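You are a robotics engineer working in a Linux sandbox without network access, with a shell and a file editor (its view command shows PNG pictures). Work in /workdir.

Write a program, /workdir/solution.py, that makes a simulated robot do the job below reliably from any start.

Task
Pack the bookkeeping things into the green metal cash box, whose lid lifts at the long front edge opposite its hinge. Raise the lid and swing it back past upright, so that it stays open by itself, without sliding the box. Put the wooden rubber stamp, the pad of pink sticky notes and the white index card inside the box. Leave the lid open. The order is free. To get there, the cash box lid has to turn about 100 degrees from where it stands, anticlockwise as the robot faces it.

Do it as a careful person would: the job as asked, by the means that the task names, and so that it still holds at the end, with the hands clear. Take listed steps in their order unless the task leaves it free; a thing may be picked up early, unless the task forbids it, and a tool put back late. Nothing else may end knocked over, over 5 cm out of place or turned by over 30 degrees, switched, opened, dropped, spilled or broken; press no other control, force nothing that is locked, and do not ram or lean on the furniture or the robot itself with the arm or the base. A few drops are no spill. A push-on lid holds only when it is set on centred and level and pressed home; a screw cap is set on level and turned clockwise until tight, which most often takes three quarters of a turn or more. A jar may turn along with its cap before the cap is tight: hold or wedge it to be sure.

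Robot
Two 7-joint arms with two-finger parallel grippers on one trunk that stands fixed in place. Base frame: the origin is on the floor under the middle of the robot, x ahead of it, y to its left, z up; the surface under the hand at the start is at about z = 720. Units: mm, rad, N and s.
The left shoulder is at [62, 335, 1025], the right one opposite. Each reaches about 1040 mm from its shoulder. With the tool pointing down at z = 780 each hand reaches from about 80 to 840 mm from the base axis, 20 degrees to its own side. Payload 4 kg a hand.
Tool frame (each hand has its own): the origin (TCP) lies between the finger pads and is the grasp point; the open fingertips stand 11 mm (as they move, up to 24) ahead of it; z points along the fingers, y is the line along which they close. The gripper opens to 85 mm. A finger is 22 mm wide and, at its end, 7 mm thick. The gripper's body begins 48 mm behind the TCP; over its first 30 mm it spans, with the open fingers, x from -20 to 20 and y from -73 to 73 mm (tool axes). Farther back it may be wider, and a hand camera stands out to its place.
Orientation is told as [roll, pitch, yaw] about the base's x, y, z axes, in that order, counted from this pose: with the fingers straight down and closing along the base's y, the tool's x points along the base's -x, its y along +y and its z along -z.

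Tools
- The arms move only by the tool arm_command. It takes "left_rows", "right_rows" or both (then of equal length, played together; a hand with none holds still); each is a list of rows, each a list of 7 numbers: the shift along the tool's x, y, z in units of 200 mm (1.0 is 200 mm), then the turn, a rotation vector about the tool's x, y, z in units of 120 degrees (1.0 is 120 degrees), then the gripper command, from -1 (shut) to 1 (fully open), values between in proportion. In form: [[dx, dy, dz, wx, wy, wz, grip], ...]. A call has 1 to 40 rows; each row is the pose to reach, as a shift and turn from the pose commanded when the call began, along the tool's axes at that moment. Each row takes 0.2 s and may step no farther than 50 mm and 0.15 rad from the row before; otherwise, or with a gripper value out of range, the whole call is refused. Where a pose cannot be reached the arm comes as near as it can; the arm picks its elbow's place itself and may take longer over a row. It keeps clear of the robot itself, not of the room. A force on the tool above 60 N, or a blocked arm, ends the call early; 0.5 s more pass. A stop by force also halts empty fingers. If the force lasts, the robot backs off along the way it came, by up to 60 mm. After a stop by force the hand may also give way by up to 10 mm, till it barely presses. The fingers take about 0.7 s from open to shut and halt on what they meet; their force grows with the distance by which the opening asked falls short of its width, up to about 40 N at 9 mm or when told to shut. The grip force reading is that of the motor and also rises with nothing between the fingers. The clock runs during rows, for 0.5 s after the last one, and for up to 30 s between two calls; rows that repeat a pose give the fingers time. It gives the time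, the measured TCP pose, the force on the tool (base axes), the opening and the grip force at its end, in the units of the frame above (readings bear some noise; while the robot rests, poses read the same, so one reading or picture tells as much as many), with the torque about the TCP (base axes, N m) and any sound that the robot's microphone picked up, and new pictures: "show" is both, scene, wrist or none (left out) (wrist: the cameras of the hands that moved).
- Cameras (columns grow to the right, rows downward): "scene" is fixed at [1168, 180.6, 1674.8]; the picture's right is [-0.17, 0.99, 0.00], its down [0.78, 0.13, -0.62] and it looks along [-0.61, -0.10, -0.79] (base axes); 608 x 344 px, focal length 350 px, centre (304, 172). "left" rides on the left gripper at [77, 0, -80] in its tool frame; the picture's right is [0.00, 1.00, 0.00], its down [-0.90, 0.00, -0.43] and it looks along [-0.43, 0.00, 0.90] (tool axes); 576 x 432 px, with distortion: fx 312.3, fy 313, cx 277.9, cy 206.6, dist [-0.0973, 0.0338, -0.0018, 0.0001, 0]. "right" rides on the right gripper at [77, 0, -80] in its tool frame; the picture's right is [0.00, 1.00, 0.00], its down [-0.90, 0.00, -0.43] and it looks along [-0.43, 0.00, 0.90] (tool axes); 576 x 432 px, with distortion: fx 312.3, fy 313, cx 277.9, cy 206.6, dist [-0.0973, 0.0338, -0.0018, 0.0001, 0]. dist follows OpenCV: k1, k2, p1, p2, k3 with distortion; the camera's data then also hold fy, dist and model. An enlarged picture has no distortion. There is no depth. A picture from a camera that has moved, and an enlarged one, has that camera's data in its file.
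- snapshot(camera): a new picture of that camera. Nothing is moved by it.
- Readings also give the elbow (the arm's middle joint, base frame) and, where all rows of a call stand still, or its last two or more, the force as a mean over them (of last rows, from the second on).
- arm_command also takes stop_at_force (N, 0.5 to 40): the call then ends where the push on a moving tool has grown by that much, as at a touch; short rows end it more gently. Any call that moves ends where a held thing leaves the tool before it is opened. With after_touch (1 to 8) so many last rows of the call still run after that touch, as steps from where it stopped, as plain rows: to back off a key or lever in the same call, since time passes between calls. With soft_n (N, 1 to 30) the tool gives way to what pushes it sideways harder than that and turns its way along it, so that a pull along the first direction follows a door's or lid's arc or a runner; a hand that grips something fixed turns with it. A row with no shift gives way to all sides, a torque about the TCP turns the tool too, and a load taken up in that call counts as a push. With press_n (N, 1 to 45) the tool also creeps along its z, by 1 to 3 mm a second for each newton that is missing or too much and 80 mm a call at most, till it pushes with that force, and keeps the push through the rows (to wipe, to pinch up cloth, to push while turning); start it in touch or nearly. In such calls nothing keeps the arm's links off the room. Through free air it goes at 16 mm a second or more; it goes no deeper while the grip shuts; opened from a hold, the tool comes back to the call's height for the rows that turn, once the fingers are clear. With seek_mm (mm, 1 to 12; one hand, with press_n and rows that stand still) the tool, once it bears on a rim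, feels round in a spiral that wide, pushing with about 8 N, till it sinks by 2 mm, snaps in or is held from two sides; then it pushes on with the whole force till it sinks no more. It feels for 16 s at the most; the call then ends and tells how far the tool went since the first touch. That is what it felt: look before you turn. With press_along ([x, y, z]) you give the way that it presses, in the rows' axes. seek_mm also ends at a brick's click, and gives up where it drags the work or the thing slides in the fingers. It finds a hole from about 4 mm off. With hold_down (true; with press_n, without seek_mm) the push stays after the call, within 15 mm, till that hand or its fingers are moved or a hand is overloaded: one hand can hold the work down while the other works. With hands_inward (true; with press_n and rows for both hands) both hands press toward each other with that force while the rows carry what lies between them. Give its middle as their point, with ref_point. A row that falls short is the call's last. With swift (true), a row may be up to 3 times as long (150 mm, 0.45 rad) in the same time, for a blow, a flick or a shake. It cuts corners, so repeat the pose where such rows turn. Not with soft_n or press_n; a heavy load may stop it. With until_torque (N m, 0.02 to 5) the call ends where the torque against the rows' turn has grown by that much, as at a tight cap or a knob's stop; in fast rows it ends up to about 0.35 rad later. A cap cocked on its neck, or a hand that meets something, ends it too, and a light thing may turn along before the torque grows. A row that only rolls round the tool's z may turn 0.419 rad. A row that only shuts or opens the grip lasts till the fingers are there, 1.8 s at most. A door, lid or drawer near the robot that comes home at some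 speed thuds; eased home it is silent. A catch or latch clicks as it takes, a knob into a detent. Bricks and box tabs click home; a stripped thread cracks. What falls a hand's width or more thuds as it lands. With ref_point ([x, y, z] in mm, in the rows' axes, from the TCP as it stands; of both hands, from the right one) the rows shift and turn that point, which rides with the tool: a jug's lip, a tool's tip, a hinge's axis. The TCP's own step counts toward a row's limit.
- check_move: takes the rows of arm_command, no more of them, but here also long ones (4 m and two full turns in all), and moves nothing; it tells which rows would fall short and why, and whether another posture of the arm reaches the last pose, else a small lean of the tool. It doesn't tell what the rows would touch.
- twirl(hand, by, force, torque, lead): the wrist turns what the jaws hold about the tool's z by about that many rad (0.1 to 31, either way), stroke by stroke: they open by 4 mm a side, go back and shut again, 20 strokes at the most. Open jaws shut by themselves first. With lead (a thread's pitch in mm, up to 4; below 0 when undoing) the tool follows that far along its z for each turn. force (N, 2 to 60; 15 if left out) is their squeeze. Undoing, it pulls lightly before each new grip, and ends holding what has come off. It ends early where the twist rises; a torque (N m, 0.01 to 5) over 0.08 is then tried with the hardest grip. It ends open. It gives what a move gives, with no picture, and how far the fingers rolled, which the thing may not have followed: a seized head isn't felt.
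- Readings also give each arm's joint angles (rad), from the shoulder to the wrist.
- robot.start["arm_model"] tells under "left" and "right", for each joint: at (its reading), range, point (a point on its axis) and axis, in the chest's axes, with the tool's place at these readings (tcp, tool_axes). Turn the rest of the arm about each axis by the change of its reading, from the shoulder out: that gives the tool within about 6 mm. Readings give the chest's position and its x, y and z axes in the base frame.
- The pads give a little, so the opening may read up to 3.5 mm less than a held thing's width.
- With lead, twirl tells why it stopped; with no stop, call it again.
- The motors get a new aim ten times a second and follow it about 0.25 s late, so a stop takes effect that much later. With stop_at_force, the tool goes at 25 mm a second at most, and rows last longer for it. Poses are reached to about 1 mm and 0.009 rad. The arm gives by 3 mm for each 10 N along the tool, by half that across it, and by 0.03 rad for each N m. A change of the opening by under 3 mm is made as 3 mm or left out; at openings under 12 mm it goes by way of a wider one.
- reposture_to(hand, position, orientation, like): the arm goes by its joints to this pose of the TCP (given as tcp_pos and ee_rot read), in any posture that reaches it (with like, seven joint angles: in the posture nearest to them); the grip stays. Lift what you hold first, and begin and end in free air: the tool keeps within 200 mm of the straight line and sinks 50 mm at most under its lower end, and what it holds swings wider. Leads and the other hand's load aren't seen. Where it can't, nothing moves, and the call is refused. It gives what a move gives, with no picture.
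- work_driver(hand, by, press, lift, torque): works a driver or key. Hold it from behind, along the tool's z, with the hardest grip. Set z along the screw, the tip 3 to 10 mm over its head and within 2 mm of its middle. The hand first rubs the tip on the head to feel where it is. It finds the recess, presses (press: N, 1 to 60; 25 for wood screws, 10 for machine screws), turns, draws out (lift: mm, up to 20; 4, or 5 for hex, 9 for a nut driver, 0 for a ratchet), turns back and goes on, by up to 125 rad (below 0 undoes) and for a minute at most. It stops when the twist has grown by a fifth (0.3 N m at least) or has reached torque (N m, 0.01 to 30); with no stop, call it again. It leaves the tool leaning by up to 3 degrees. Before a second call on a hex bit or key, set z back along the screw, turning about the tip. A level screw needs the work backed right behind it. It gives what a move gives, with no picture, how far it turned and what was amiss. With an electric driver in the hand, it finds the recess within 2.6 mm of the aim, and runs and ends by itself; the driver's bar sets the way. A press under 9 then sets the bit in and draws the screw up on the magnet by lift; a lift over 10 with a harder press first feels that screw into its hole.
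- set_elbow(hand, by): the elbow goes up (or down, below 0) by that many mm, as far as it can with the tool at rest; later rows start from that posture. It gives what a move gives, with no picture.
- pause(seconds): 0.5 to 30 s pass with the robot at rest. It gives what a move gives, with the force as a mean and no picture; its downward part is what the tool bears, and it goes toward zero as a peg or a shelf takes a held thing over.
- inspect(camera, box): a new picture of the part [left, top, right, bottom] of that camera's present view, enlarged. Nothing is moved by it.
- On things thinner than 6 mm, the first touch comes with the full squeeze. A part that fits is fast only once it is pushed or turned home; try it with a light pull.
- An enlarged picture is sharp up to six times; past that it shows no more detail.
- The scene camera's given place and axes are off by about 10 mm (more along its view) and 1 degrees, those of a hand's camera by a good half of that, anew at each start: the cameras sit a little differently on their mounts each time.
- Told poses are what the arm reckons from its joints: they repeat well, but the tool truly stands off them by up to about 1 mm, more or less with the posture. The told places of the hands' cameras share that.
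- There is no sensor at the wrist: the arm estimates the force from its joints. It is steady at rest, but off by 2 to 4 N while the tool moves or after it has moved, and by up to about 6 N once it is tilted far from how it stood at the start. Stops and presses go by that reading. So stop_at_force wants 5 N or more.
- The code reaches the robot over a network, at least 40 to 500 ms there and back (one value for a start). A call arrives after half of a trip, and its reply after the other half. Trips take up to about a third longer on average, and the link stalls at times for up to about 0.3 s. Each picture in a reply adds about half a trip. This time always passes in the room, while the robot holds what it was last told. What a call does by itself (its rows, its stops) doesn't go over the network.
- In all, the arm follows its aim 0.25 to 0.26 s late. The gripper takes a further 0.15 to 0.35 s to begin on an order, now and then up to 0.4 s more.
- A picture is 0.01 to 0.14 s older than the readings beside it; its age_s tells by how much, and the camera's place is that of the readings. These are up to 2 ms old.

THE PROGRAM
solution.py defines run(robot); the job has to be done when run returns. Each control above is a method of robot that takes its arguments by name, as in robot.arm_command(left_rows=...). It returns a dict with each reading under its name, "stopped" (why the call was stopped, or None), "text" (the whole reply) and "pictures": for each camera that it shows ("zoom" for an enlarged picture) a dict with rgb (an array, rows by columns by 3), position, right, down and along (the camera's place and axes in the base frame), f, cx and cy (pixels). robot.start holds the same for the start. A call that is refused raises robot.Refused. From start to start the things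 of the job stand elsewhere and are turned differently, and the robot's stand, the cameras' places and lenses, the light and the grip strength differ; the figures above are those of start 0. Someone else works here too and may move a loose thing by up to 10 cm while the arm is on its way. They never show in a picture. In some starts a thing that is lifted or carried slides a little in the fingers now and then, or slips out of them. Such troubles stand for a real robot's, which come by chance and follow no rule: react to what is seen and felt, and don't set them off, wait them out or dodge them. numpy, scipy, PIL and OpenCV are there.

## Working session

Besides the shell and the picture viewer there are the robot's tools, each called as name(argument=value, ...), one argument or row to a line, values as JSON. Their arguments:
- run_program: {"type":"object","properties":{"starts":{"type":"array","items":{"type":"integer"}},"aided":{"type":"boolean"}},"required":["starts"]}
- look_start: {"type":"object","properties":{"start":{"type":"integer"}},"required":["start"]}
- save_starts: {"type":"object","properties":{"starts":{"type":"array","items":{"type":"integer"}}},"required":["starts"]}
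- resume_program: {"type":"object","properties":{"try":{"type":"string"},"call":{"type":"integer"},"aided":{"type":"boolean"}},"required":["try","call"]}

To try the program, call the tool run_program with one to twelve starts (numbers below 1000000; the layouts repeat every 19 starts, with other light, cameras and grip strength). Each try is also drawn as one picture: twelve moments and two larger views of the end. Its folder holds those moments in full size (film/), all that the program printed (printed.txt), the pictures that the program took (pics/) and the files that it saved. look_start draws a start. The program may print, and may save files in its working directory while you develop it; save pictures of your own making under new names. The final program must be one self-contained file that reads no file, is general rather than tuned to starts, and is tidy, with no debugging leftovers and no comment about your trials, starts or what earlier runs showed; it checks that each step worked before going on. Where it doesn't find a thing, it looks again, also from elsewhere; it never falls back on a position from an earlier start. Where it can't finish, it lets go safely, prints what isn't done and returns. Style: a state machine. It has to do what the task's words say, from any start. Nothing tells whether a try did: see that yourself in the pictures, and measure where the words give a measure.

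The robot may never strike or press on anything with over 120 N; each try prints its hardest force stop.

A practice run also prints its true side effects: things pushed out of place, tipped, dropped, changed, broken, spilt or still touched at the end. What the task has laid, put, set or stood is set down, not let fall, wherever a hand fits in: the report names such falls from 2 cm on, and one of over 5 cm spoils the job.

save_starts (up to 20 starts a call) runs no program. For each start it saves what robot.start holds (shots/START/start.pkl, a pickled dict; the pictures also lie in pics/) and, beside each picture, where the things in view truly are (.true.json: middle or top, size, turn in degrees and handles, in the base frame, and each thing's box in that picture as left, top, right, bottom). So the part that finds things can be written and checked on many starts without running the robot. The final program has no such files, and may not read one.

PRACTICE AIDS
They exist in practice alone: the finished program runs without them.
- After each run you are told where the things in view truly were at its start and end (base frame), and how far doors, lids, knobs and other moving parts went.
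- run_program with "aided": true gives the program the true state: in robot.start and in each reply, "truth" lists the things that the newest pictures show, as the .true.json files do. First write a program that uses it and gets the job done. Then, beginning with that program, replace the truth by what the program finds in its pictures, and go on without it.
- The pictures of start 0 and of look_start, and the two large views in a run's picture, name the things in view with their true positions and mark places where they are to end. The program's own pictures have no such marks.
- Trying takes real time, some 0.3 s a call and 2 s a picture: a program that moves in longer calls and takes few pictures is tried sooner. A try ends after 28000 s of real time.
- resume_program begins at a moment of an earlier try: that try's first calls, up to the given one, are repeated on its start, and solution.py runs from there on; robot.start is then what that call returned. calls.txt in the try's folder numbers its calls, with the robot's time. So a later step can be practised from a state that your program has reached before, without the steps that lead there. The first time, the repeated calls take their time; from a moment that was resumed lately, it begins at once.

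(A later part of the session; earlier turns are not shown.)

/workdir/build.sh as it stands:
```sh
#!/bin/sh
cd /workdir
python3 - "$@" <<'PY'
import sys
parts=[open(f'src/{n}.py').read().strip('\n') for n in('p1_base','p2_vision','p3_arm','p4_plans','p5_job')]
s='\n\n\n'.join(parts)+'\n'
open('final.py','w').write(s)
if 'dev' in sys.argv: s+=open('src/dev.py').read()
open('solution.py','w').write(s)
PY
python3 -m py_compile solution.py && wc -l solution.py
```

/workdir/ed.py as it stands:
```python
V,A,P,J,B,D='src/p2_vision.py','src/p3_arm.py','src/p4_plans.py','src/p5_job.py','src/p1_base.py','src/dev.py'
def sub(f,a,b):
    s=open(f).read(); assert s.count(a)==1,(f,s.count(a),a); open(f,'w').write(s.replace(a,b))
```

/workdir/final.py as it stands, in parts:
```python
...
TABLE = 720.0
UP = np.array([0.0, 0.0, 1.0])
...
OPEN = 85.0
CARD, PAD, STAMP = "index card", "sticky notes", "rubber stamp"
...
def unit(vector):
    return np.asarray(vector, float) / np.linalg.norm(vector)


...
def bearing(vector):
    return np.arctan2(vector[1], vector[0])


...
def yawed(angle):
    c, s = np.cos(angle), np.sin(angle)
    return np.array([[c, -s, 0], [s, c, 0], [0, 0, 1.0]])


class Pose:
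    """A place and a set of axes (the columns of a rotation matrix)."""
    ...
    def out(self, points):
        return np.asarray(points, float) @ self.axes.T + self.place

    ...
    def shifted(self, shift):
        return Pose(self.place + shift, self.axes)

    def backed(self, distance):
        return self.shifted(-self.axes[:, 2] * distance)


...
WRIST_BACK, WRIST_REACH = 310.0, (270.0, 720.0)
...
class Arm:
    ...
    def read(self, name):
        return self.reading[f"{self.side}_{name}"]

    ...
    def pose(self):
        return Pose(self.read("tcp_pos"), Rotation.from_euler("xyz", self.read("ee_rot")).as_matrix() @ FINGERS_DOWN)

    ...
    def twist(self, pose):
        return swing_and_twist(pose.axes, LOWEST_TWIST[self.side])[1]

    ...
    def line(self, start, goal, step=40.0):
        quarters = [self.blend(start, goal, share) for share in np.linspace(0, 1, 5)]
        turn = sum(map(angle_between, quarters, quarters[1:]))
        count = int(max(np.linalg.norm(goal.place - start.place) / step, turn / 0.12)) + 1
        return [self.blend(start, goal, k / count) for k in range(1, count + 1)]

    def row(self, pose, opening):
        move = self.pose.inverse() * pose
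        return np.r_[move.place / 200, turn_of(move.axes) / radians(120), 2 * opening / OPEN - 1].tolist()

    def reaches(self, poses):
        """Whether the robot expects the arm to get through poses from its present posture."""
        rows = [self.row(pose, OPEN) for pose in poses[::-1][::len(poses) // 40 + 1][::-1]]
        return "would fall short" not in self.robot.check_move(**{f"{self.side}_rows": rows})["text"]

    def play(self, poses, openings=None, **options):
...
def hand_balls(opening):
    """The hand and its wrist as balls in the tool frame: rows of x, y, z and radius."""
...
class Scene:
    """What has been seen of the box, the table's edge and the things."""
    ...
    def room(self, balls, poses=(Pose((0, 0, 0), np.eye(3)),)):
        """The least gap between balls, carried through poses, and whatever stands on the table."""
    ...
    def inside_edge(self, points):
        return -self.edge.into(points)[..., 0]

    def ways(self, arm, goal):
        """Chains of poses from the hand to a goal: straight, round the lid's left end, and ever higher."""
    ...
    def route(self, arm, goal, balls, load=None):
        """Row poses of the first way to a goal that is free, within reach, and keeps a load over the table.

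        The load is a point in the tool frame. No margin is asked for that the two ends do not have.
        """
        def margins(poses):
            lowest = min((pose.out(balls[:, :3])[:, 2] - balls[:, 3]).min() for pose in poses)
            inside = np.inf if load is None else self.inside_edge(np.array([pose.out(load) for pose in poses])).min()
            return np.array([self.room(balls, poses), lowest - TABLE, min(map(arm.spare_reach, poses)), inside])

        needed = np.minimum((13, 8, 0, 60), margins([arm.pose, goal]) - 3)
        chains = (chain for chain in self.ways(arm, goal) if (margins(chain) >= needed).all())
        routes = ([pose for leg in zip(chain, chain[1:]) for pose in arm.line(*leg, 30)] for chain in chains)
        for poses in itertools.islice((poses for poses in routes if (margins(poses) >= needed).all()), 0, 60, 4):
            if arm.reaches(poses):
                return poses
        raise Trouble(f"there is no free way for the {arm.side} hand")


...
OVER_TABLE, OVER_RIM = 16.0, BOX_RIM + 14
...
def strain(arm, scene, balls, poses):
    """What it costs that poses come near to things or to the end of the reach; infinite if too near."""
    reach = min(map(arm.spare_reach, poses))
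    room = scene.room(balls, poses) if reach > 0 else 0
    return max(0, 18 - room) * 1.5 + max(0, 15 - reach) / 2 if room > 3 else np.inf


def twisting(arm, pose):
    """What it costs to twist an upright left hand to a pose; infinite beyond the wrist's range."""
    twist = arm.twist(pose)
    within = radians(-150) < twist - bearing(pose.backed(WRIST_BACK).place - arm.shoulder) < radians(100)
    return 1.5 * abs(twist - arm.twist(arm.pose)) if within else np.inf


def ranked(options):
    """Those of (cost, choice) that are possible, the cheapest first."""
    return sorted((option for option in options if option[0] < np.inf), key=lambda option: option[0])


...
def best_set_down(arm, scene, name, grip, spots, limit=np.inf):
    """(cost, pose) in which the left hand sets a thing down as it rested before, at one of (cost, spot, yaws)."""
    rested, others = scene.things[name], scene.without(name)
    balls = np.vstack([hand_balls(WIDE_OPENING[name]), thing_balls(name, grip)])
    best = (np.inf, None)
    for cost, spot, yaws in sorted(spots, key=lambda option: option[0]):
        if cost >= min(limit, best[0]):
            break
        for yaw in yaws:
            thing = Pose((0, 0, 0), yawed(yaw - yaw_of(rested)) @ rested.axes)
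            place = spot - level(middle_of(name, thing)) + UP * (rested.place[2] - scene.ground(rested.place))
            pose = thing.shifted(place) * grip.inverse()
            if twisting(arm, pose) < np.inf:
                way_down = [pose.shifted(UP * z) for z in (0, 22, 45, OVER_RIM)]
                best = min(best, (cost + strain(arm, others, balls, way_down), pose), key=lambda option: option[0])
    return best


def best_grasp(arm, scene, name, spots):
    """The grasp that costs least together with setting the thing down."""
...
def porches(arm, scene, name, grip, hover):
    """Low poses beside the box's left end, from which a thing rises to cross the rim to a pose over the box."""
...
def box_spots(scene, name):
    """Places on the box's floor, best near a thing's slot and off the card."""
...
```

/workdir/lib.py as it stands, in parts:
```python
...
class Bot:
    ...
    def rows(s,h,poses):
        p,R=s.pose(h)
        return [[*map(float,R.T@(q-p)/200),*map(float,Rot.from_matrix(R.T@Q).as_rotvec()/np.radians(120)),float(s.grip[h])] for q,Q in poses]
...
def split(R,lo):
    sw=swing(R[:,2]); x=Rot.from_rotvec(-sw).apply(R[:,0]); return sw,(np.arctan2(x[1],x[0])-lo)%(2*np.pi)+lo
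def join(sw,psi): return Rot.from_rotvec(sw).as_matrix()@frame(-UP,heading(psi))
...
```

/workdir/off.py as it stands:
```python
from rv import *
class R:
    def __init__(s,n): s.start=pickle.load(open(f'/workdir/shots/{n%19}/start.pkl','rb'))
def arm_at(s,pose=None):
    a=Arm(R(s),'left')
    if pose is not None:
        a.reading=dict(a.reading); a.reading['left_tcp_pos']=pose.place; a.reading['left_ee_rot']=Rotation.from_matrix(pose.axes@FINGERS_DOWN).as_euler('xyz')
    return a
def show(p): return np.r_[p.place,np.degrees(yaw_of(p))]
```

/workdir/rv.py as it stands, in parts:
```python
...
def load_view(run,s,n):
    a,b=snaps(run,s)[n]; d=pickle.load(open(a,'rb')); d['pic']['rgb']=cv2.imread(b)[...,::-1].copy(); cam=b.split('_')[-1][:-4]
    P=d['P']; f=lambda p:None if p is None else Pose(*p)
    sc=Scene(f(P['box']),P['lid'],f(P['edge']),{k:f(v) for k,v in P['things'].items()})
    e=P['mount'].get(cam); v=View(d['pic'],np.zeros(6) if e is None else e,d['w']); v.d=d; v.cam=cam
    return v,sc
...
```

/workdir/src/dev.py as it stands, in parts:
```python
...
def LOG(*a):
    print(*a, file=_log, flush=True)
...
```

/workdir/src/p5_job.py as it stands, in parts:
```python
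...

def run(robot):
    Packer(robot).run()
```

```bash
cd /workdir; cat > t15.py <<'E'
from off import *
a=arm_at(12); m=a.robot.start['arm_model']['left']; print(m['range'])
v,sc=load_view('018',12,147); P=v.d['P']; grip=Pose(*P['grip']); arm=arm_at(12,Pose(*P['left']))
rel=lambda p:np.degrees([arm.twist(p),arm.twist(p)-bearing(p.backed(WRIST_BACK).place-arm.shoulder),np.arccos(-p.axes[2,2])]).round()
print('now',rel(arm.pose))
c,goal=best_set_down(arm,sc,STAMP,grip,list(box_spots(sc,STAMP))); print(c,goal.place,rel(goal))
c,po=ranked(porches(arm,sc,STAMP,grip,goal))[0]; print(c,po.place,rel(po))
v,sc=load_view('018',13,32); P=v.d['P']; arm=arm_at(13,Pose(*P['left'])); sc.things[PAD]=Pose((535.4,81.5,720),yawed(radians(30.2)))
g=best_grasp(arm,sc,PAD,list(box_spots(sc,PAD))); print(g.place,rel(g),rel(arm.pose)); goal=g.backed(90)
balls=hand_balls(OPEN)
def margins(poses):
    lowest = min((pose.out(balls[:, :3])[:, 2] - balls[:, 3]).min() for pose in poses)
    return np.array([sc.room(balls, poses), lowest - TABLE, min(map(arm.spare_reach, poses))])
print(margins([arm.pose]),margins([goal]))
for ch in list(sc.ways(arm,goal))[:200:33]:
    print(margins(ch),margins([pose for leg in zip(ch, ch[1:]) for pose in arm.line(*leg, 30)]))
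E
python3 t15.py; cat kin.py | head -60
```

```text
[[-3.05433, 3.05433], [-2.19911, 2.19911], [-3.05433, 3.05433], [0.03491, 2.53073], [-3.05433, 3.05433], [-2.04204, 2.04204], [-3.05433, 3.05433]]
now [68. 95. 12.]
21.92473265711572 [ 398.2 -194.1  791.9] [-176. -113.   12.]
36.0 [357.5 -94.8 799.9] [-176. -114.   12.]
[535.4  81.5 736.7] [-150. -122.    0.] [-28.   0.  24.]
[ 45.1 104.2 102.1] [ 13.8  94.7 169.8]
[ 13.8  94.7 102.1] [  2.6  91.9 111.4]
[ 10.7  94.7 102.1] [ 0.4 94.7 96.5]
[ 10.5  94.7 102.1] [ -0.6  94.7 102.8]
[  9.5  94.7 102.1] [ -1.5  94.7 107.8]
[ 10.9  94.7 102.1] [ -2.3  94.7 107.8]
[ 13.8  94.7 102.1] [  9.   94.7 110. ]
[ 13.8  94.7 102.1] [  9.6  94.7 109.4]
import numpy as np
from scipy.spatial.transform import Rotation as Rot
from scipy.optimize import least_squares
class Kin:
    def __init__(s,start,h):
        m=start['arm_model'][h]; s.c=np.array(start['chest position'])
        s.at=np.array(m['at']); s.lo,s.hi=np.array(m['range']).T; s.pt=np.array(m['point'])+s.c; s.ax=np.array(m['axis']); s.ax/=np.linalg.norm(s.ax,axis=1)[:,None]
        s.tcp=np.array(m['tcp'])+s.c; s.R=np.array(m['tool_axes']).T
    def fk(s,q):
        R=np.eye(3);t=np.zeros(3);pts=[];axs=[]
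        Ms=Rot.from_rotvec(s.ax*(q-s.at)[:,None]).as_matrix()
        for i in range(7):
            pts.append(R@s.pt[i]+t); axs.append(R@s.ax[i])
            t=t+R@(s.pt[i]-Ms[i]@s.pt[i]); R=R@Ms[i]
        return R@s.tcp+t,R@s.R,np.array(pts),np.array(axs)
    def ik(s,p,R,q0,iters=60):
        q=np.array(q0,float)
        for _ in range(iters):
            a,A,pts,axs=s.fk(q)
            e=np.r_[(p-a)/300,Rot.from_matrix(R@A.T).as_rotvec()]
            if np.linalg.norm(e)<1e-4: break
            J=np.vstack([np.cross(axs,a-pts).T/300,axs.T])
            free=np.ones(7,bool)
            for _ in range(3):
                Jf=J*free
                d=Jf.T@np.linalg.solve(Jf@Jf.T+1e-3*np.eye(6),e)
                d*=min(1,0.3/max(1e-9,np.abs(d).max()))
                bad=(q+d<s.lo)|(q+d>s.hi)
                if not (bad&free).any(): break
                free&=~bad
            q=np.clip(q+d,s.lo,s.hi)
        return q,np.linalg.norm(e[:3])*300,np.linalg.norm(e[3:])
```

```bash
cd /workdir; python3 - <<'E'
from ed import *
sub(A,'''        rows = [self.row(pose, OPEN) for pose in poses[::-1][::len(poses) // 40 + 1][::-1]]
        return "would fall short" not in self.robot.check_move(**{f"{self.side}_rows": rows})["text"]
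''','''        rows = np.array([self.row(pose, OPEN) for pose in poses[::-1][::len(poses) // 40 + 1][::-1]])
        for before, turn in zip(rows[:, 3:6], rows[1:, 3:6]):
            past_half_a_turn = np.linalg.norm(turn - before) > 1.5
            turn -= 3 * unit(turn) if past_half_a_turn else 0
        return "would fall short" not in self.robot.check_move(**{f"{self.side}_rows": rows.tolist()})["text"]
''')
sub(A,'''        needed = np.minimum((13, 8, 0, 60), margins([arm.pose, goal]) - 3)
        chains = (chain for chain in self.ways(arm, goal) if (margins(chain) >= needed).all())
        routes = ([pose for leg in zip(chain, chain[1:]) for pose in arm.line(*leg, 30)] for chain in chains)
        for poses in itertools.islice((poses for poses in routes if (margins(poses) >= needed).all()), 0, 60, 4):
            if arm.reaches(poses):
                return poses
''','''        for wanted in ((13, 8, 0, 60), (8, 6, 0, 40), (3, 3, -15, 10)):
            needed = np.minimum(wanted, margins([arm.pose, goal]) - 3)
            chains = (chain for chain in self.ways(arm, goal) if (margins(chain) >= needed).all())
            routes = ([pose for leg in zip(chain, chain[1:]) for pose in arm.line(*leg, 30)] for chain in chains)
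            for poses in itertools.islice((poses for poses in routes if (margins(poses) >= needed).all()), 0, 60, 6):
                if arm.reaches(poses):
                    return poses
''')
sub(P,'''            if twisting(arm, pose) < np.inf:
                way_down = [pose.shifted(UP * z) for z in (0, 22, 45, OVER_RIM)]
                best = min(best, (cost + strain(arm, others, balls, way_down), pose), key=lambda option: option[0])
''','''            total = cost + twisting(arm, pose)
            if total < best[0]:
                total += strain(arm, others, balls, [pose.shifted(UP * z) for z in (0, 22, 45, OVER_RIM)])
                best = min(best, (total, pose), key=lambda option: option[0])
''')
E
python3 lg.py 018 7 0 9999 s | grep -v "check stop" | cut -c1-170 | sed -n '/STATE grasp/,/STATE pinch/p' | head -90
```

```text
STATE grasp pad 
 #35 snap left 
 see_solid pad [(0.98,[468,80.8,720,65.4],1.0)]
 #38 snap left 
 see_solid pad [(1,[467.9,80.9,720,65.4],1.0)]
 #41 arm_ l n=8 stop_at [468.7,80.6,736.6] F [0.1,-1,0] w 85.1 0.0
STATE set_down pad 
 #45 arm_ l n=29 [391.4,-7.6,912.5] F [0.9,-0.1,-0.4] w 43.9 2.4 stopped in row 16 (left hand): the held thing left the tool [heard: thud]
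TROUBLE set_down the left arm stopped: stopped in row 16 (left hand): the held thing left the tool
STATE recover pad 
 #47 snap right  T:pad [405,9,725],-167,0
 track_box (0.28,[484.2,-220.3,720,44.7],-0.0)
 track_box (0.79,[487.1,-218.5,720,45.6],105.0)
STATE check pad 
 #50 snap left 
 see_solid pad [(0.97,[404.8,7.3,720,12.5],1.0)]
STATE locate pad 
 #53 snap left 
 see_solid pad [(0.97,[405,7.3,720,12.5],1.0)]
STATE grasp pad 
 #56 snap left 
 see_solid pad [(0.99,[405.6,7.9,720,12.7],1.0)]
 #59 snap left 
 see_solid pad [(0.99,[405.7,8,720,12.6],1.0)]
 #62 arm_ l n=8 stop_at [406.2,8,736.7] F [1.3,-2.2,-0.1] w 85.1 0.1
STATE set_down pad 
 #66 arm_ l n=5 [337.8,-67.7,752.9] F [-0.7,-1.1,0.7] w 39.6 2.4 stopped in row 5 (left hand): the held thing left the tool
TROUBLE set_down the left arm stopped: stopped in row 5 (left hand): the held thing left the tool
STATE recover pad 
 #69 snap right  T:pad [381,-20,725],-156,0
 track_box (0.26,[484.7,-221.1,720,45.7],-0.0)
 track_box (0.77,[487,-218.5,720,45.7],105.0)
STATE check pad 
 #72 snap left 
 see_solid pad [(0.98,[380.3,-21.5,720,24 ],1.0)]
 #75 snap left 
 see_solid pad [(0.98,[380.6,-21,720,24 ],1.0)]
STATE locate pad 
 #76 snap left 
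 see_solid pad [(0.97,[380.5,-21,720,23.9],1.0)]
STATE grasp pad 
 #79 snap left 
 see_solid pad [(0.98,[380.6,-20.6,720,24.2],1.0)]
 #82 snap left 
 see_solid pad [(0.99,[380.7,-20.4,720,24 ],1.0)]
 #85 arm_ l n=8 stop_at [380.5,-20,736.5] F [0.2,-1.9,0.4] w 85.1 0.1
STATE set_down pad 
 #90 snap right  T:pad [334,-71,741],135,0
 track_box (0.29,[483.5,-220.9,720,45.8],-0.0)
 track_box (0.77,[486.5,-218.3,720,45.5],105.0)
 #93 arm_ l n=11 stop_at [481.8,-191.4,752.3] F [-0.6,-0.4,0.5] w 76.0 30.1
 #94 arm_ l n=11 stop_at [482.7,-192.3,741.1] F [-0.2,-1.7,1.6] w 76.0 29.9 stopped in row 11 (left hand): the force on the tool changed by as much as was asked; the comm
STATE check pad 
 #99 snap left  T:pad [483,-192,729],135,0
 see_solid pad [(0.99,[481.8,-193.3,724,44.7],1.0)]
STATE locate card 
 #100 snap scene 
 see_card [(0.93,[604.7,254.5,720,72.1],1.0)]
 #103 snap left 
 see_card [(1,[609.8,251.7,720,70.5],1.0)]
 see_table_edge [575.5 286.1 720 134.9]
STATE slide_card card 
 #106 snap left  T:card [574,200,721],-109,0
 see_card [(0.86,[574.3,198.7,720,70.8],1.0)]
TROUBLE slide_card the card is not where it was
STATE recover card 
 #109 snap right  T:card [566,187,721],-109,0
 track_box (0.24,[484.7,-221,720,45.2],-0.0)
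 track_box (0.76,[487,-218.6,720,45.7],105.0)
STATE locate card 
 #112 snap left 
 see_card [(0.94,[566.4,186,720,71.2],1.0)]
 #115 snap left 
 see_card [(0.99,[566.1,185.6,720,71.1],1.0)]
 see_table_edge [520.8 231.1 720 134.9]
STATE slide_card card 
 #118 snap left 
 see_card [(0.97,[566.2,185.8,720,71.1],1.0)]
 #121 arm_ l n=12 stop_at [586.8,171,747.9] F [-1.7,-0.3,1.5] w 16.4 0.0 stopped in row 8 (left hand): the force on the tool changed by as much as was asked; the commande
 #126 snap left  T:card [531,221,721],-109,0
 see_card [(1,[531.2,220,720,71.4],1.0)]
 see_table_edge [520.2 231 720 134.9]
STATE pinch_card card 
STATE grasp stamp 
 #162 snap left 
 see_solid stamp [(0.93,[704.3,113.9,720,28.8],1.0)]
 #165 snap left 
 see_solid stamp [(0.77,[705.1,113.5,720,29 ],1.0)]
 #168 arm_ l n=8 stop_at [705.4,113.7,788] F [-0.6,-0.4,1.5] w 60.5 0.0
STATE set_down stamp 
```

```bash
cd /workdir; python3 lg.py 018 7 41 45 | cut -c1-200; ./build.sh dev
```

```text
 #41 arm_ l n=8 stop_at [468.7,80.6,736.6] F [0.1,-1,0] w 85.1 0.0
 #42 arm_ l n=3 [468.4,80.9,736.6] F [0.3,-0.7,0.1] w 76.0 29.9
 #43 arm_ l n=3 [468.6,80.9,753.3] F [-1,-1.3,-0.4] w 76.0 29.9
STATE set_down pad 
 #45 arm_ l n=29 [391.4,-7.6,912.5] F [0.9,-0.1,-0.4] w 43.9 2.4 stopped in row 16 (left hand): the held thing left the tool [heard: thud]
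TROUBLE set_down the left arm stopped: stopped in row 16 (left hand): the held thing left the tool
STATE recover pad 
1614 solution.py
```

run_program(
  starts=[12,13,15,16,17,18],
  aided=true,
)

```text
start 12: the program ran to its end; ended at 292 s after 149 calls; force stops 0; side effects: none; picture: runs/019_start12/film.png
truly, at the start (base frame, mm): cash box lid middle [483.0, -224.0, 796.0], turned to -0.0 degrees (shut 0.0, open 105.0); rubber stamp middle [575.0, -5.0, 759.0], turned 18.0 degrees; sticky notes middle [453.0, 34.0, 725.0], turned 91.0 degrees; index card middle [718.0, 226.0, 721.0], turned 97.0 degrees; cash box middle [484.0, -223.0, 746.0], turned -45.0 degrees
truly, at the end (base frame, mm): cash box lid middle [576.0, -131.0, 854.0], turned to 105.0 degrees (shut 0.0, open 105.0); rubber stamp middle [405.0, -173.0, 763.0], turned 44.0 degrees; cash box top [484.0, -223.0, 724.0], turned -45.0 degrees; sticky notes middle [484.0, -195.0, 729.0], turned 135.0 degrees; index card middle [503.0, -245.0, 734.0], turned 122.0 degrees; cash box middle [484.0, -223.0, 746.0], turned -45.0 degrees
truly, parts that move: cash box lid turns from 0 (shut) to 105 (open) degrees: -0 at the start, -0 to 105 on the way, 105 at the end
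The lid is open and all three things are in the box.

start 13: the program ran to its end; ended at 224 s after 139 calls; force stops 0; side effects: none; picture: runs/019_start13/film.png
truly, at the start (base frame, mm): cash box lid middle [518.0, -189.0, 796.0], turned to -0.0 degrees (shut 0.0, open 105.0); rubber stamp middle [597.0, 167.0, 759.0], turned 125.0 degrees; sticky notes middle [535.0, 82.0, 725.0], turned -60.0 degrees; index card middle [725.0, 401.0, 721.0], turned 47.0 degrees; cash box middle [520.0, -187.0, 746.0], turned -45.0 degrees
truly, at the end (base frame, mm): cash box lid middle [612.0, -95.0, 854.0], turned to 105.0 degrees (shut 0.0, open 105.0); rubber stamp middle [440.0, -167.0, 763.0], turned 135.0 degrees; cash box top [520.0, -187.0, 724.0], turned -45.0 degrees; sticky notes middle [519.0, -159.0, 729.0], turned -45.0 degrees; index card middle [564.0, -236.0, 725.0], turned 47.0 degrees; cash box middle [520.0, -187.0, 746.0], turned -45.0 degrees
truly, parts that move: cash box lid turns from 0 (shut) to 105 (open) degrees: -0 at the start, -0 to 105 on the way, 105 at the end
The lid is open and all three things are in the box.

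start 15: the program ran to its end; ended at 289 s after 154 calls; force stops 0; side effects: none; picture: runs/019_start15/film.png
truly, at the start (base frame, mm): cash box lid middle [554.0, -154.0, 796.0], turned to -0.0 degrees (shut 0.0, open 105.0); rubber stamp middle [457.0, 37.0, 759.0], turned -104.0 degrees; sticky notes middle [565.0, 220.0, 725.0], turned -93.0 degrees; index card middle [776.0, 235.0, 721.0], turned -17.0 degrees; cash box middle [555.0, -152.0, 746.0], turned -45.0 degrees
truly, at the end (base frame, mm): cash box lid middle [647.0, -60.0, 854.0], turned to 105.0 degrees (shut 0.0, open 105.0); rubber stamp middle [478.0, -132.0, 763.0], turned -45.0 degrees; cash box top [555.0, -152.0, 724.0], turned -45.0 degrees; sticky notes middle [556.0, -125.0, 729.0], turned 135.0 degrees; index card middle [587.0, -182.0, 732.0], turned -46.0 degrees; cash box middle [555.0, -152.0, 746.0], turned -45.0 degrees
truly, parts that move: cash box lid turns from 0 (shut) to 105 (open) degrees: -0 at the start, -0 to 105 on the way, 105 at the end
The lid is open and all three things are in the box.

start 16: the program ran to its end; ended at 359 s after 199 calls; force stops 0; side effects: none; picture: runs/019_start16/film.png
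truly, at the start (base frame, mm): cash box lid middle [483.0, -224.0, 796.0], turned to -0.0 degrees (shut 0.0, open 105.0); rubber stamp middle [535.0, -47.0, 759.0], turned -173.0 degrees; sticky notes middle [577.0, 71.0, 725.0], turned 58.0 degrees; index card middle [728.0, 315.0, 721.0], turned -82.0 degrees; cash box middle [484.0, -223.0, 746.0], turned -45.0 degrees
truly, at the end (base frame, mm): cash box lid middle [576.0, -131.0, 854.0], turned to 105.0 degrees (shut 0.0, open 105.0); rubber stamp middle [400.0, -208.0, 763.0], turned 140.0 degrees; cash box top [484.0, -223.0, 724.0], turned -45.0 degrees; sticky notes middle [484.0, -194.0, 729.0], turned -45.0 degrees; index card middle [506.0, -251.0, 733.0], turned -54.0 degrees; cash box middle [484.0, -223.0, 746.0], turned -45.0 degrees
truly, parts that move: cash box lid turns from 0 (shut) to 105 (open) degrees: -0 at the start, -0 to 105 on the way, 105 at the end
The lid is open and all three things are in the box.

start 17: the program ran to its end; ended at 331 s after 235 calls; force stops 0; side effects: none; picture: runs/019_start17/film.png
truly, at the start (base frame, mm): cash box lid middle [589.0, -189.0, 796.0], turned to -0.0 degrees (shut 0.0, open 105.0); rubber stamp middle [687.0, 30.0, 759.0], turned -134.0 degrees; sticky notes middle [527.0, 44.0, 725.0], turned -130.0 degrees; index card middle [750.0, 277.0, 721.0], turned 9.0 degrees; cash box middle [590.0, -188.0, 746.0], turned -45.0 degrees
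truly, at the end (base frame, mm): cash box lid middle [682.0, -96.0, 854.0], turned to 105.0 degrees (shut 0.0, open 105.0); rubber stamp middle [507.0, -172.0, 763.0], turned -45.0 degrees; cash box top [590.0, -187.0, 724.0], turned -45.0 degrees; sticky notes middle [585.0, -150.0, 729.0], turned 45.0 degrees; index card middle [623.0, -224.0, 729.0], turned 31.0 degrees; cash box middle [590.0, -187.0, 746.0], turned -45.0 degrees
truly, parts that move: cash box lid turns from 0 (shut) to 105 (open) degrees: -0 at the start, -0 to 105 on the way, 105 at the end
grasp: the sticky notes is not where it was
The lid is open and all three things are in the box.

start 18: the program ran to its end; ended at 385 s after 222 calls; force stops 0; side effects: none; picture: runs/019_start18/film.png
truly, at the start (base frame, mm): cash box lid middle [518.0, -189.0, 796.0], turned to -0.0 degrees (shut 0.0, open 105.0); rubber stamp middle [607.0, 30.0, 759.0], turned -99.0 degrees; sticky notes middle [448.0, 37.0, 725.0], turned -44.0 degrees; index card middle [745.0, 218.0, 721.0], turned -28.0 degrees; cash box middle [520.0, -187.0, 746.0], turned -45.0 degrees
truly, at the end (base frame, mm): cash box lid middle [612.0, -96.0, 854.0], turned to 105.0 degrees (shut 0.0, open 105.0); rubber stamp middle [433.0, -175.0, 763.0], turned -46.0 degrees; cash box top [520.0, -187.0, 724.0], turned -45.0 degrees; sticky notes middle [519.0, -159.0, 729.0], turned 135.0 degrees; index card middle [551.0, -215.0, 732.0], turned -44.0 degrees; cash box middle [520.0, -187.0, 746.0], turned -45.0 degrees
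truly, parts that move: cash box lid turns from 0 (shut) to 105 (open) degrees: -0 at the start, -0 to 105 on the way, 105 at the end
The lid is open and all three things are in the box.
```

```bash
cd /workdir; python3 - <<'E'
from ed import *
sub(D,'''def run(robot):''','''_route = Scene.route
def _r(self, arm, goal, balls, load=None):
    t = _time.process_time(); poses = _route(self, arm, goal, balls, load)
    if load is not None:
        pts = np.array([p.out(load) for p in [arm.pose] + poses])
        LOG('      carry', _P.thing, 'len', round(np.linalg.norm(np.diff(pts, axis=0), axis=1).sum()), 'z', pts[0, 2].round() - 720, pts[:, 2].max().round() - 720, pts[-1, 2].round() - 720, 'inside', self.inside_edge(pts).min().round(), 'twist', np.degrees([arm.twist(arm.pose), arm.twist(goal)]).round(), 'cpu', round(_time.process_time() - t, 1))
    return poses
Scene.route = _r
def run(robot):''')
E
cat > sm.py <<'E'
import sys,glob,re
for run in sys.argv[1].split(','):
  for d in sorted(glob.glob(f'/workdir/runs/{run}_start*'),key=lambda d:int(d.split('start')[1])):
    L=open(d+'/log.txt').read().split('\n'); print('==',d.split('/')[-1],L[-2][:150]); n=0;st=''
    for l in L:
        m=re.match(r'  #(\d+)',l)
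        if m: n=int(m[1])
        if l.startswith('STATE'): st=' '.join(l.split('|')[0].split()[1:3])
        if l.startswith('TROUBLE') or re.search(r'see_\w+ .*(\[\]|None)$',l) and 'survey' not in st or 'REFUSED' in l or 'heard' in l or 'check stop' in l or re.search('(track_held_card|fit_mount) +None',l) or ('carry' in l and len(sys.argv)>2): print('  ',n,st,'|',re.sub(r'\s+',' ',l)[:130] if 'heard' not in l else 'heard'+l.split('heard')[1][:30])
E
python3 sm.py 018,019 | grep -v "018_start12" | awk '!/check stop/ || c++<4' | head -90
```

```text
== 018_start7 END cpu 27.473031244 {'box': 1, 'survey': 1, 'lid': 1, 'sticky notes': 3, 'recover': 3, 'index card': 2, 'rubber stamp': 1, 'review': 1}
   45 set_down sticky | heard: thud']
   45 set_down sticky | TROUBLE set_down the left arm stopped: stopped in row 16 (left hand): the held thing left the tool; the commanded pose is now the 
   66 set_down sticky | TROUBLE set_down the left arm stopped: stopped in row 5 (left hand): the held thing left the tool; the commanded pose is now the m
   106 slide_card index | TROUBLE slide_card the card is not where it was
== 018_start9 END cpu 23.096964013 {'box': 1, 'survey': 1, 'lid': 1, 'sticky notes': 1, 'index card': 1, 'rubber stamp': 1, 'review': 1}
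== 018_start11 END cpu 31.451187728 {'box': 1, 'survey': 1, ('park', 'rubber stamp'): 1, 'lid': 1, 'sticky notes': 1, 'index card': 1, 'rubber stamp': 1, 'review': 1
   63 locate index |  see_table_edge None
   130 set_down rubber |  #130 check stop left hand would fall short: row 16, 17, 18, 19, 20, 21, 22 (row 16: joint 7 at its end (1 is at the shoulder); sh
   131 set_down rubber |  #131 check stop left hand would fall short: row 17, 18, 19, 20, 21, 22, 23 (row 17: joint 7 at its end (1 is at the shoulder); sh
   132 set_down rubber |  #132 check stop left hand would fall short: row 16, 17, 18, 19, 20, 21, 22 (row 16: joint 6, 7 at its end (1 is at the shoulder);
   133 set_down rubber |  #133 check stop left hand would fall short: row 17, 18, 19, 20, 21, 22, 23, 24 (row 17: joint 7 at its end (1 is at the shoulder)
   144 set_down rubber | TROUBLE set_down there is no free way for the left hand
   162 set_down rubber | TROUBLE set_down there is no free way for the left hand
   180 set_down rubber | TROUBLE set_down there is no free way for the left hand
   198 set_down rubber | TROUBLE set_down there is no free way for the left hand
   218 set_down rubber | TROUBLE set_down there is no free way for the left hand
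   238 set_down rubber | TROUBLE set_down there is no free way for the left hand
   258 set_down rubber | TROUBLE set_down there is no free way for the left hand
   278 set_down rubber | TROUBLE set_down there is no free way for the left hand
   298 set_down rubber | TROUBLE set_down there is no free way for the left hand
   304 review rubber | TROUBLE review there is no free way for the left hand
   306 review rubber | TROUBLE review there is no free way for the left hand
   308 review rubber | TROUBLE review there is no free way for the left hand
== 018_start13 END cpu 55.762060936 {'box': 1, 'survey': 1, 'lid': 1, 'sticky notes': 6, 'recover': 5, 'index card': 1, 'rubber stamp': 1, 'review': 1}
   32 grasp sticky | TROUBLE grasp there is no free way for the left hand
   40 grasp sticky | TROUBLE grasp there is no free way for the left hand
   48 grasp sticky | TROUBLE grasp there is no free way for the left hand
   56 grasp sticky | TROUBLE grasp there is no free way for the left hand
   63 grasp sticky | TROUBLE grasp there is no free way for the left hand
== 018_start14 END cpu 26.854357251 {'box': 1, 'survey': 1, ('park', 'sticky notes'): 1, 'lid': 1, 'sticky notes': 1, 'index card': 1, 'rubber stamp': 1, 'review': 1
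== 019_start12 END cpu 21.089554795 {'box': 1, 'survey': 1, 'lid': 1, 'sticky notes': 1, 'index card': 1, 'rubber stamp': 1, 'review': 1}
   63 locate index |  see_table_edge None
== 019_start13 END cpu 25.314940303 {'box': 1, 'survey': 1, 'lid': 1, 'sticky notes': 1, 'index card': 1, 'rubber stamp': 1, 'review': 1}
== 019_start15 END cpu 24.911458473 {'box': 1, 'survey': 1, 'lid': 1, 'sticky notes': 1, 'index card': 1, 'rubber stamp': 1, 'review': 1}
   67 locate index |  see_table_edge None
== 019_start16 END cpu 26.936267424 {'box': 1, 'survey': 1, ('park', 'rubber stamp'): 1, 'lid': 1, 'sticky notes': 1, 'index card': 1, 'rubber stamp': 1, 'review': 1
== 019_start17 END cpu 30.793497708 {'box': 1, 'survey': 1, ('park', 'rubber stamp'): 1, ('park', 'sticky notes'): 1, 'lid': 1, 'sticky notes': 2, 'recover': 1, 'ind
   107 grasp sticky | TROUBLE grasp the sticky notes is not where it was
== 019_start18 END cpu 31.742309641 {'box': 1, 'survey': 1, ('park', 'rubber stamp'): 1, ('park', 'sticky notes'): 1, 'lid': 1, 'sticky notes': 1, 'index card': 1, '
   124 locate index |  see_table_edge None
```

View /workdir/runs/019_start17/film.png

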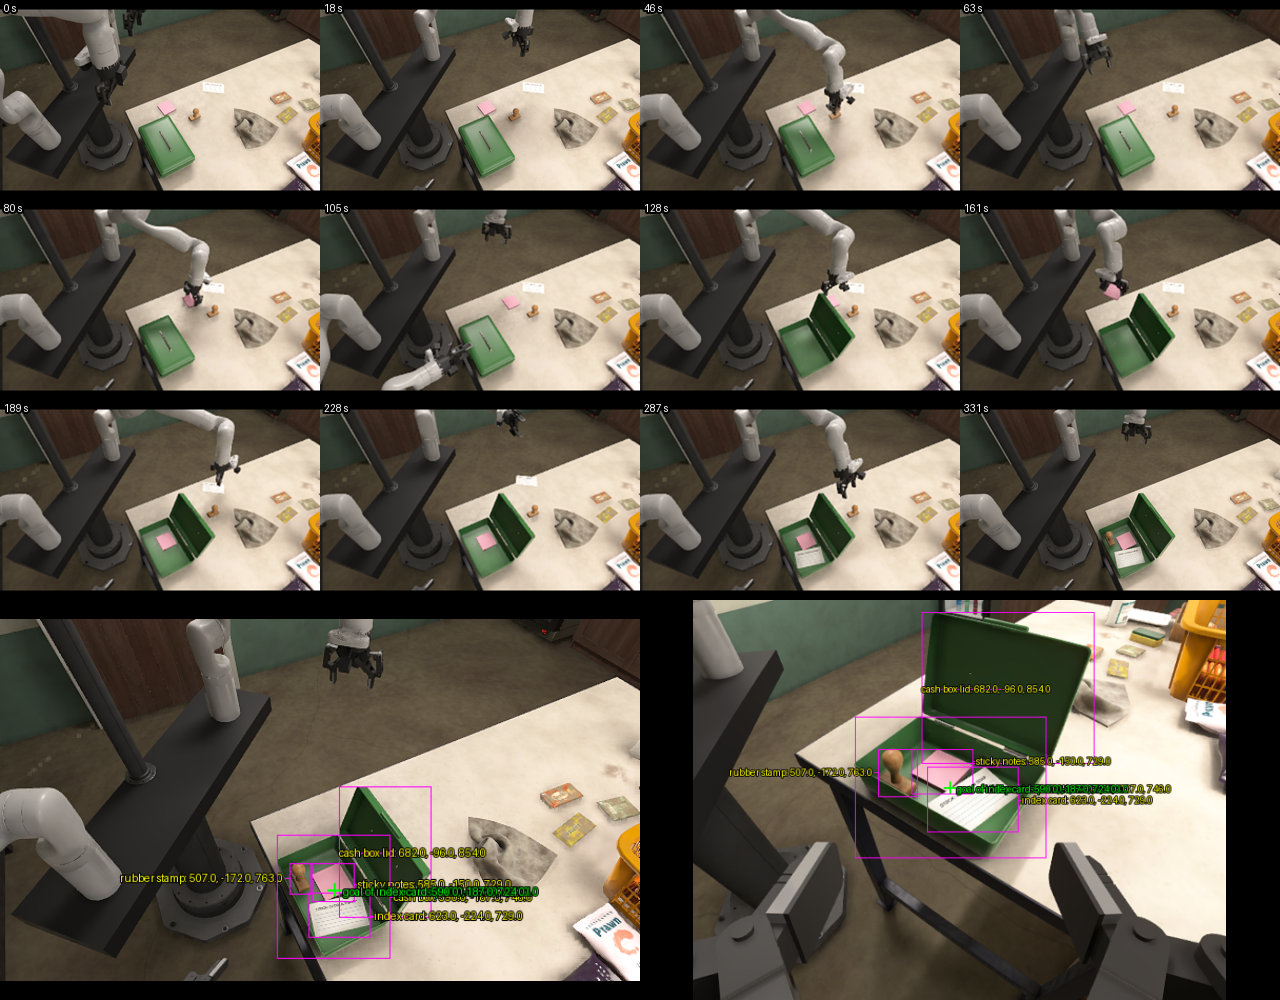

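```bash
cd /workdir; python3 lg.py 019 17 100 112 s | cut -c1-150; ./build.sh dev
```

```text
 #101 snap left 
 see_solid pad [(0.98,[648.1,123.3,720,45.2],1.0)]
STATE grasp pad 
 #104 snap left 
 see_solid pad [(0.99,[647.7,123.2,720,45.4],1.0)]
 #107 snap left  T:pad [621,91,725],-135,0
 see_solid pad [(0.98,[627,96.3,720,45.3],1.0)]
TROUBLE grasp the pad is not where it was
STATE recover pad 
 #111 snap right  T:pad [608,73,725],-135,0
 track_box (0.18,[588.6,-188.2,720,43.5],-0.0)
 track_box (0.39,[590.2,-186.4,720,45.3],103.2)
STATE locate pad 
1622 solution.py
```

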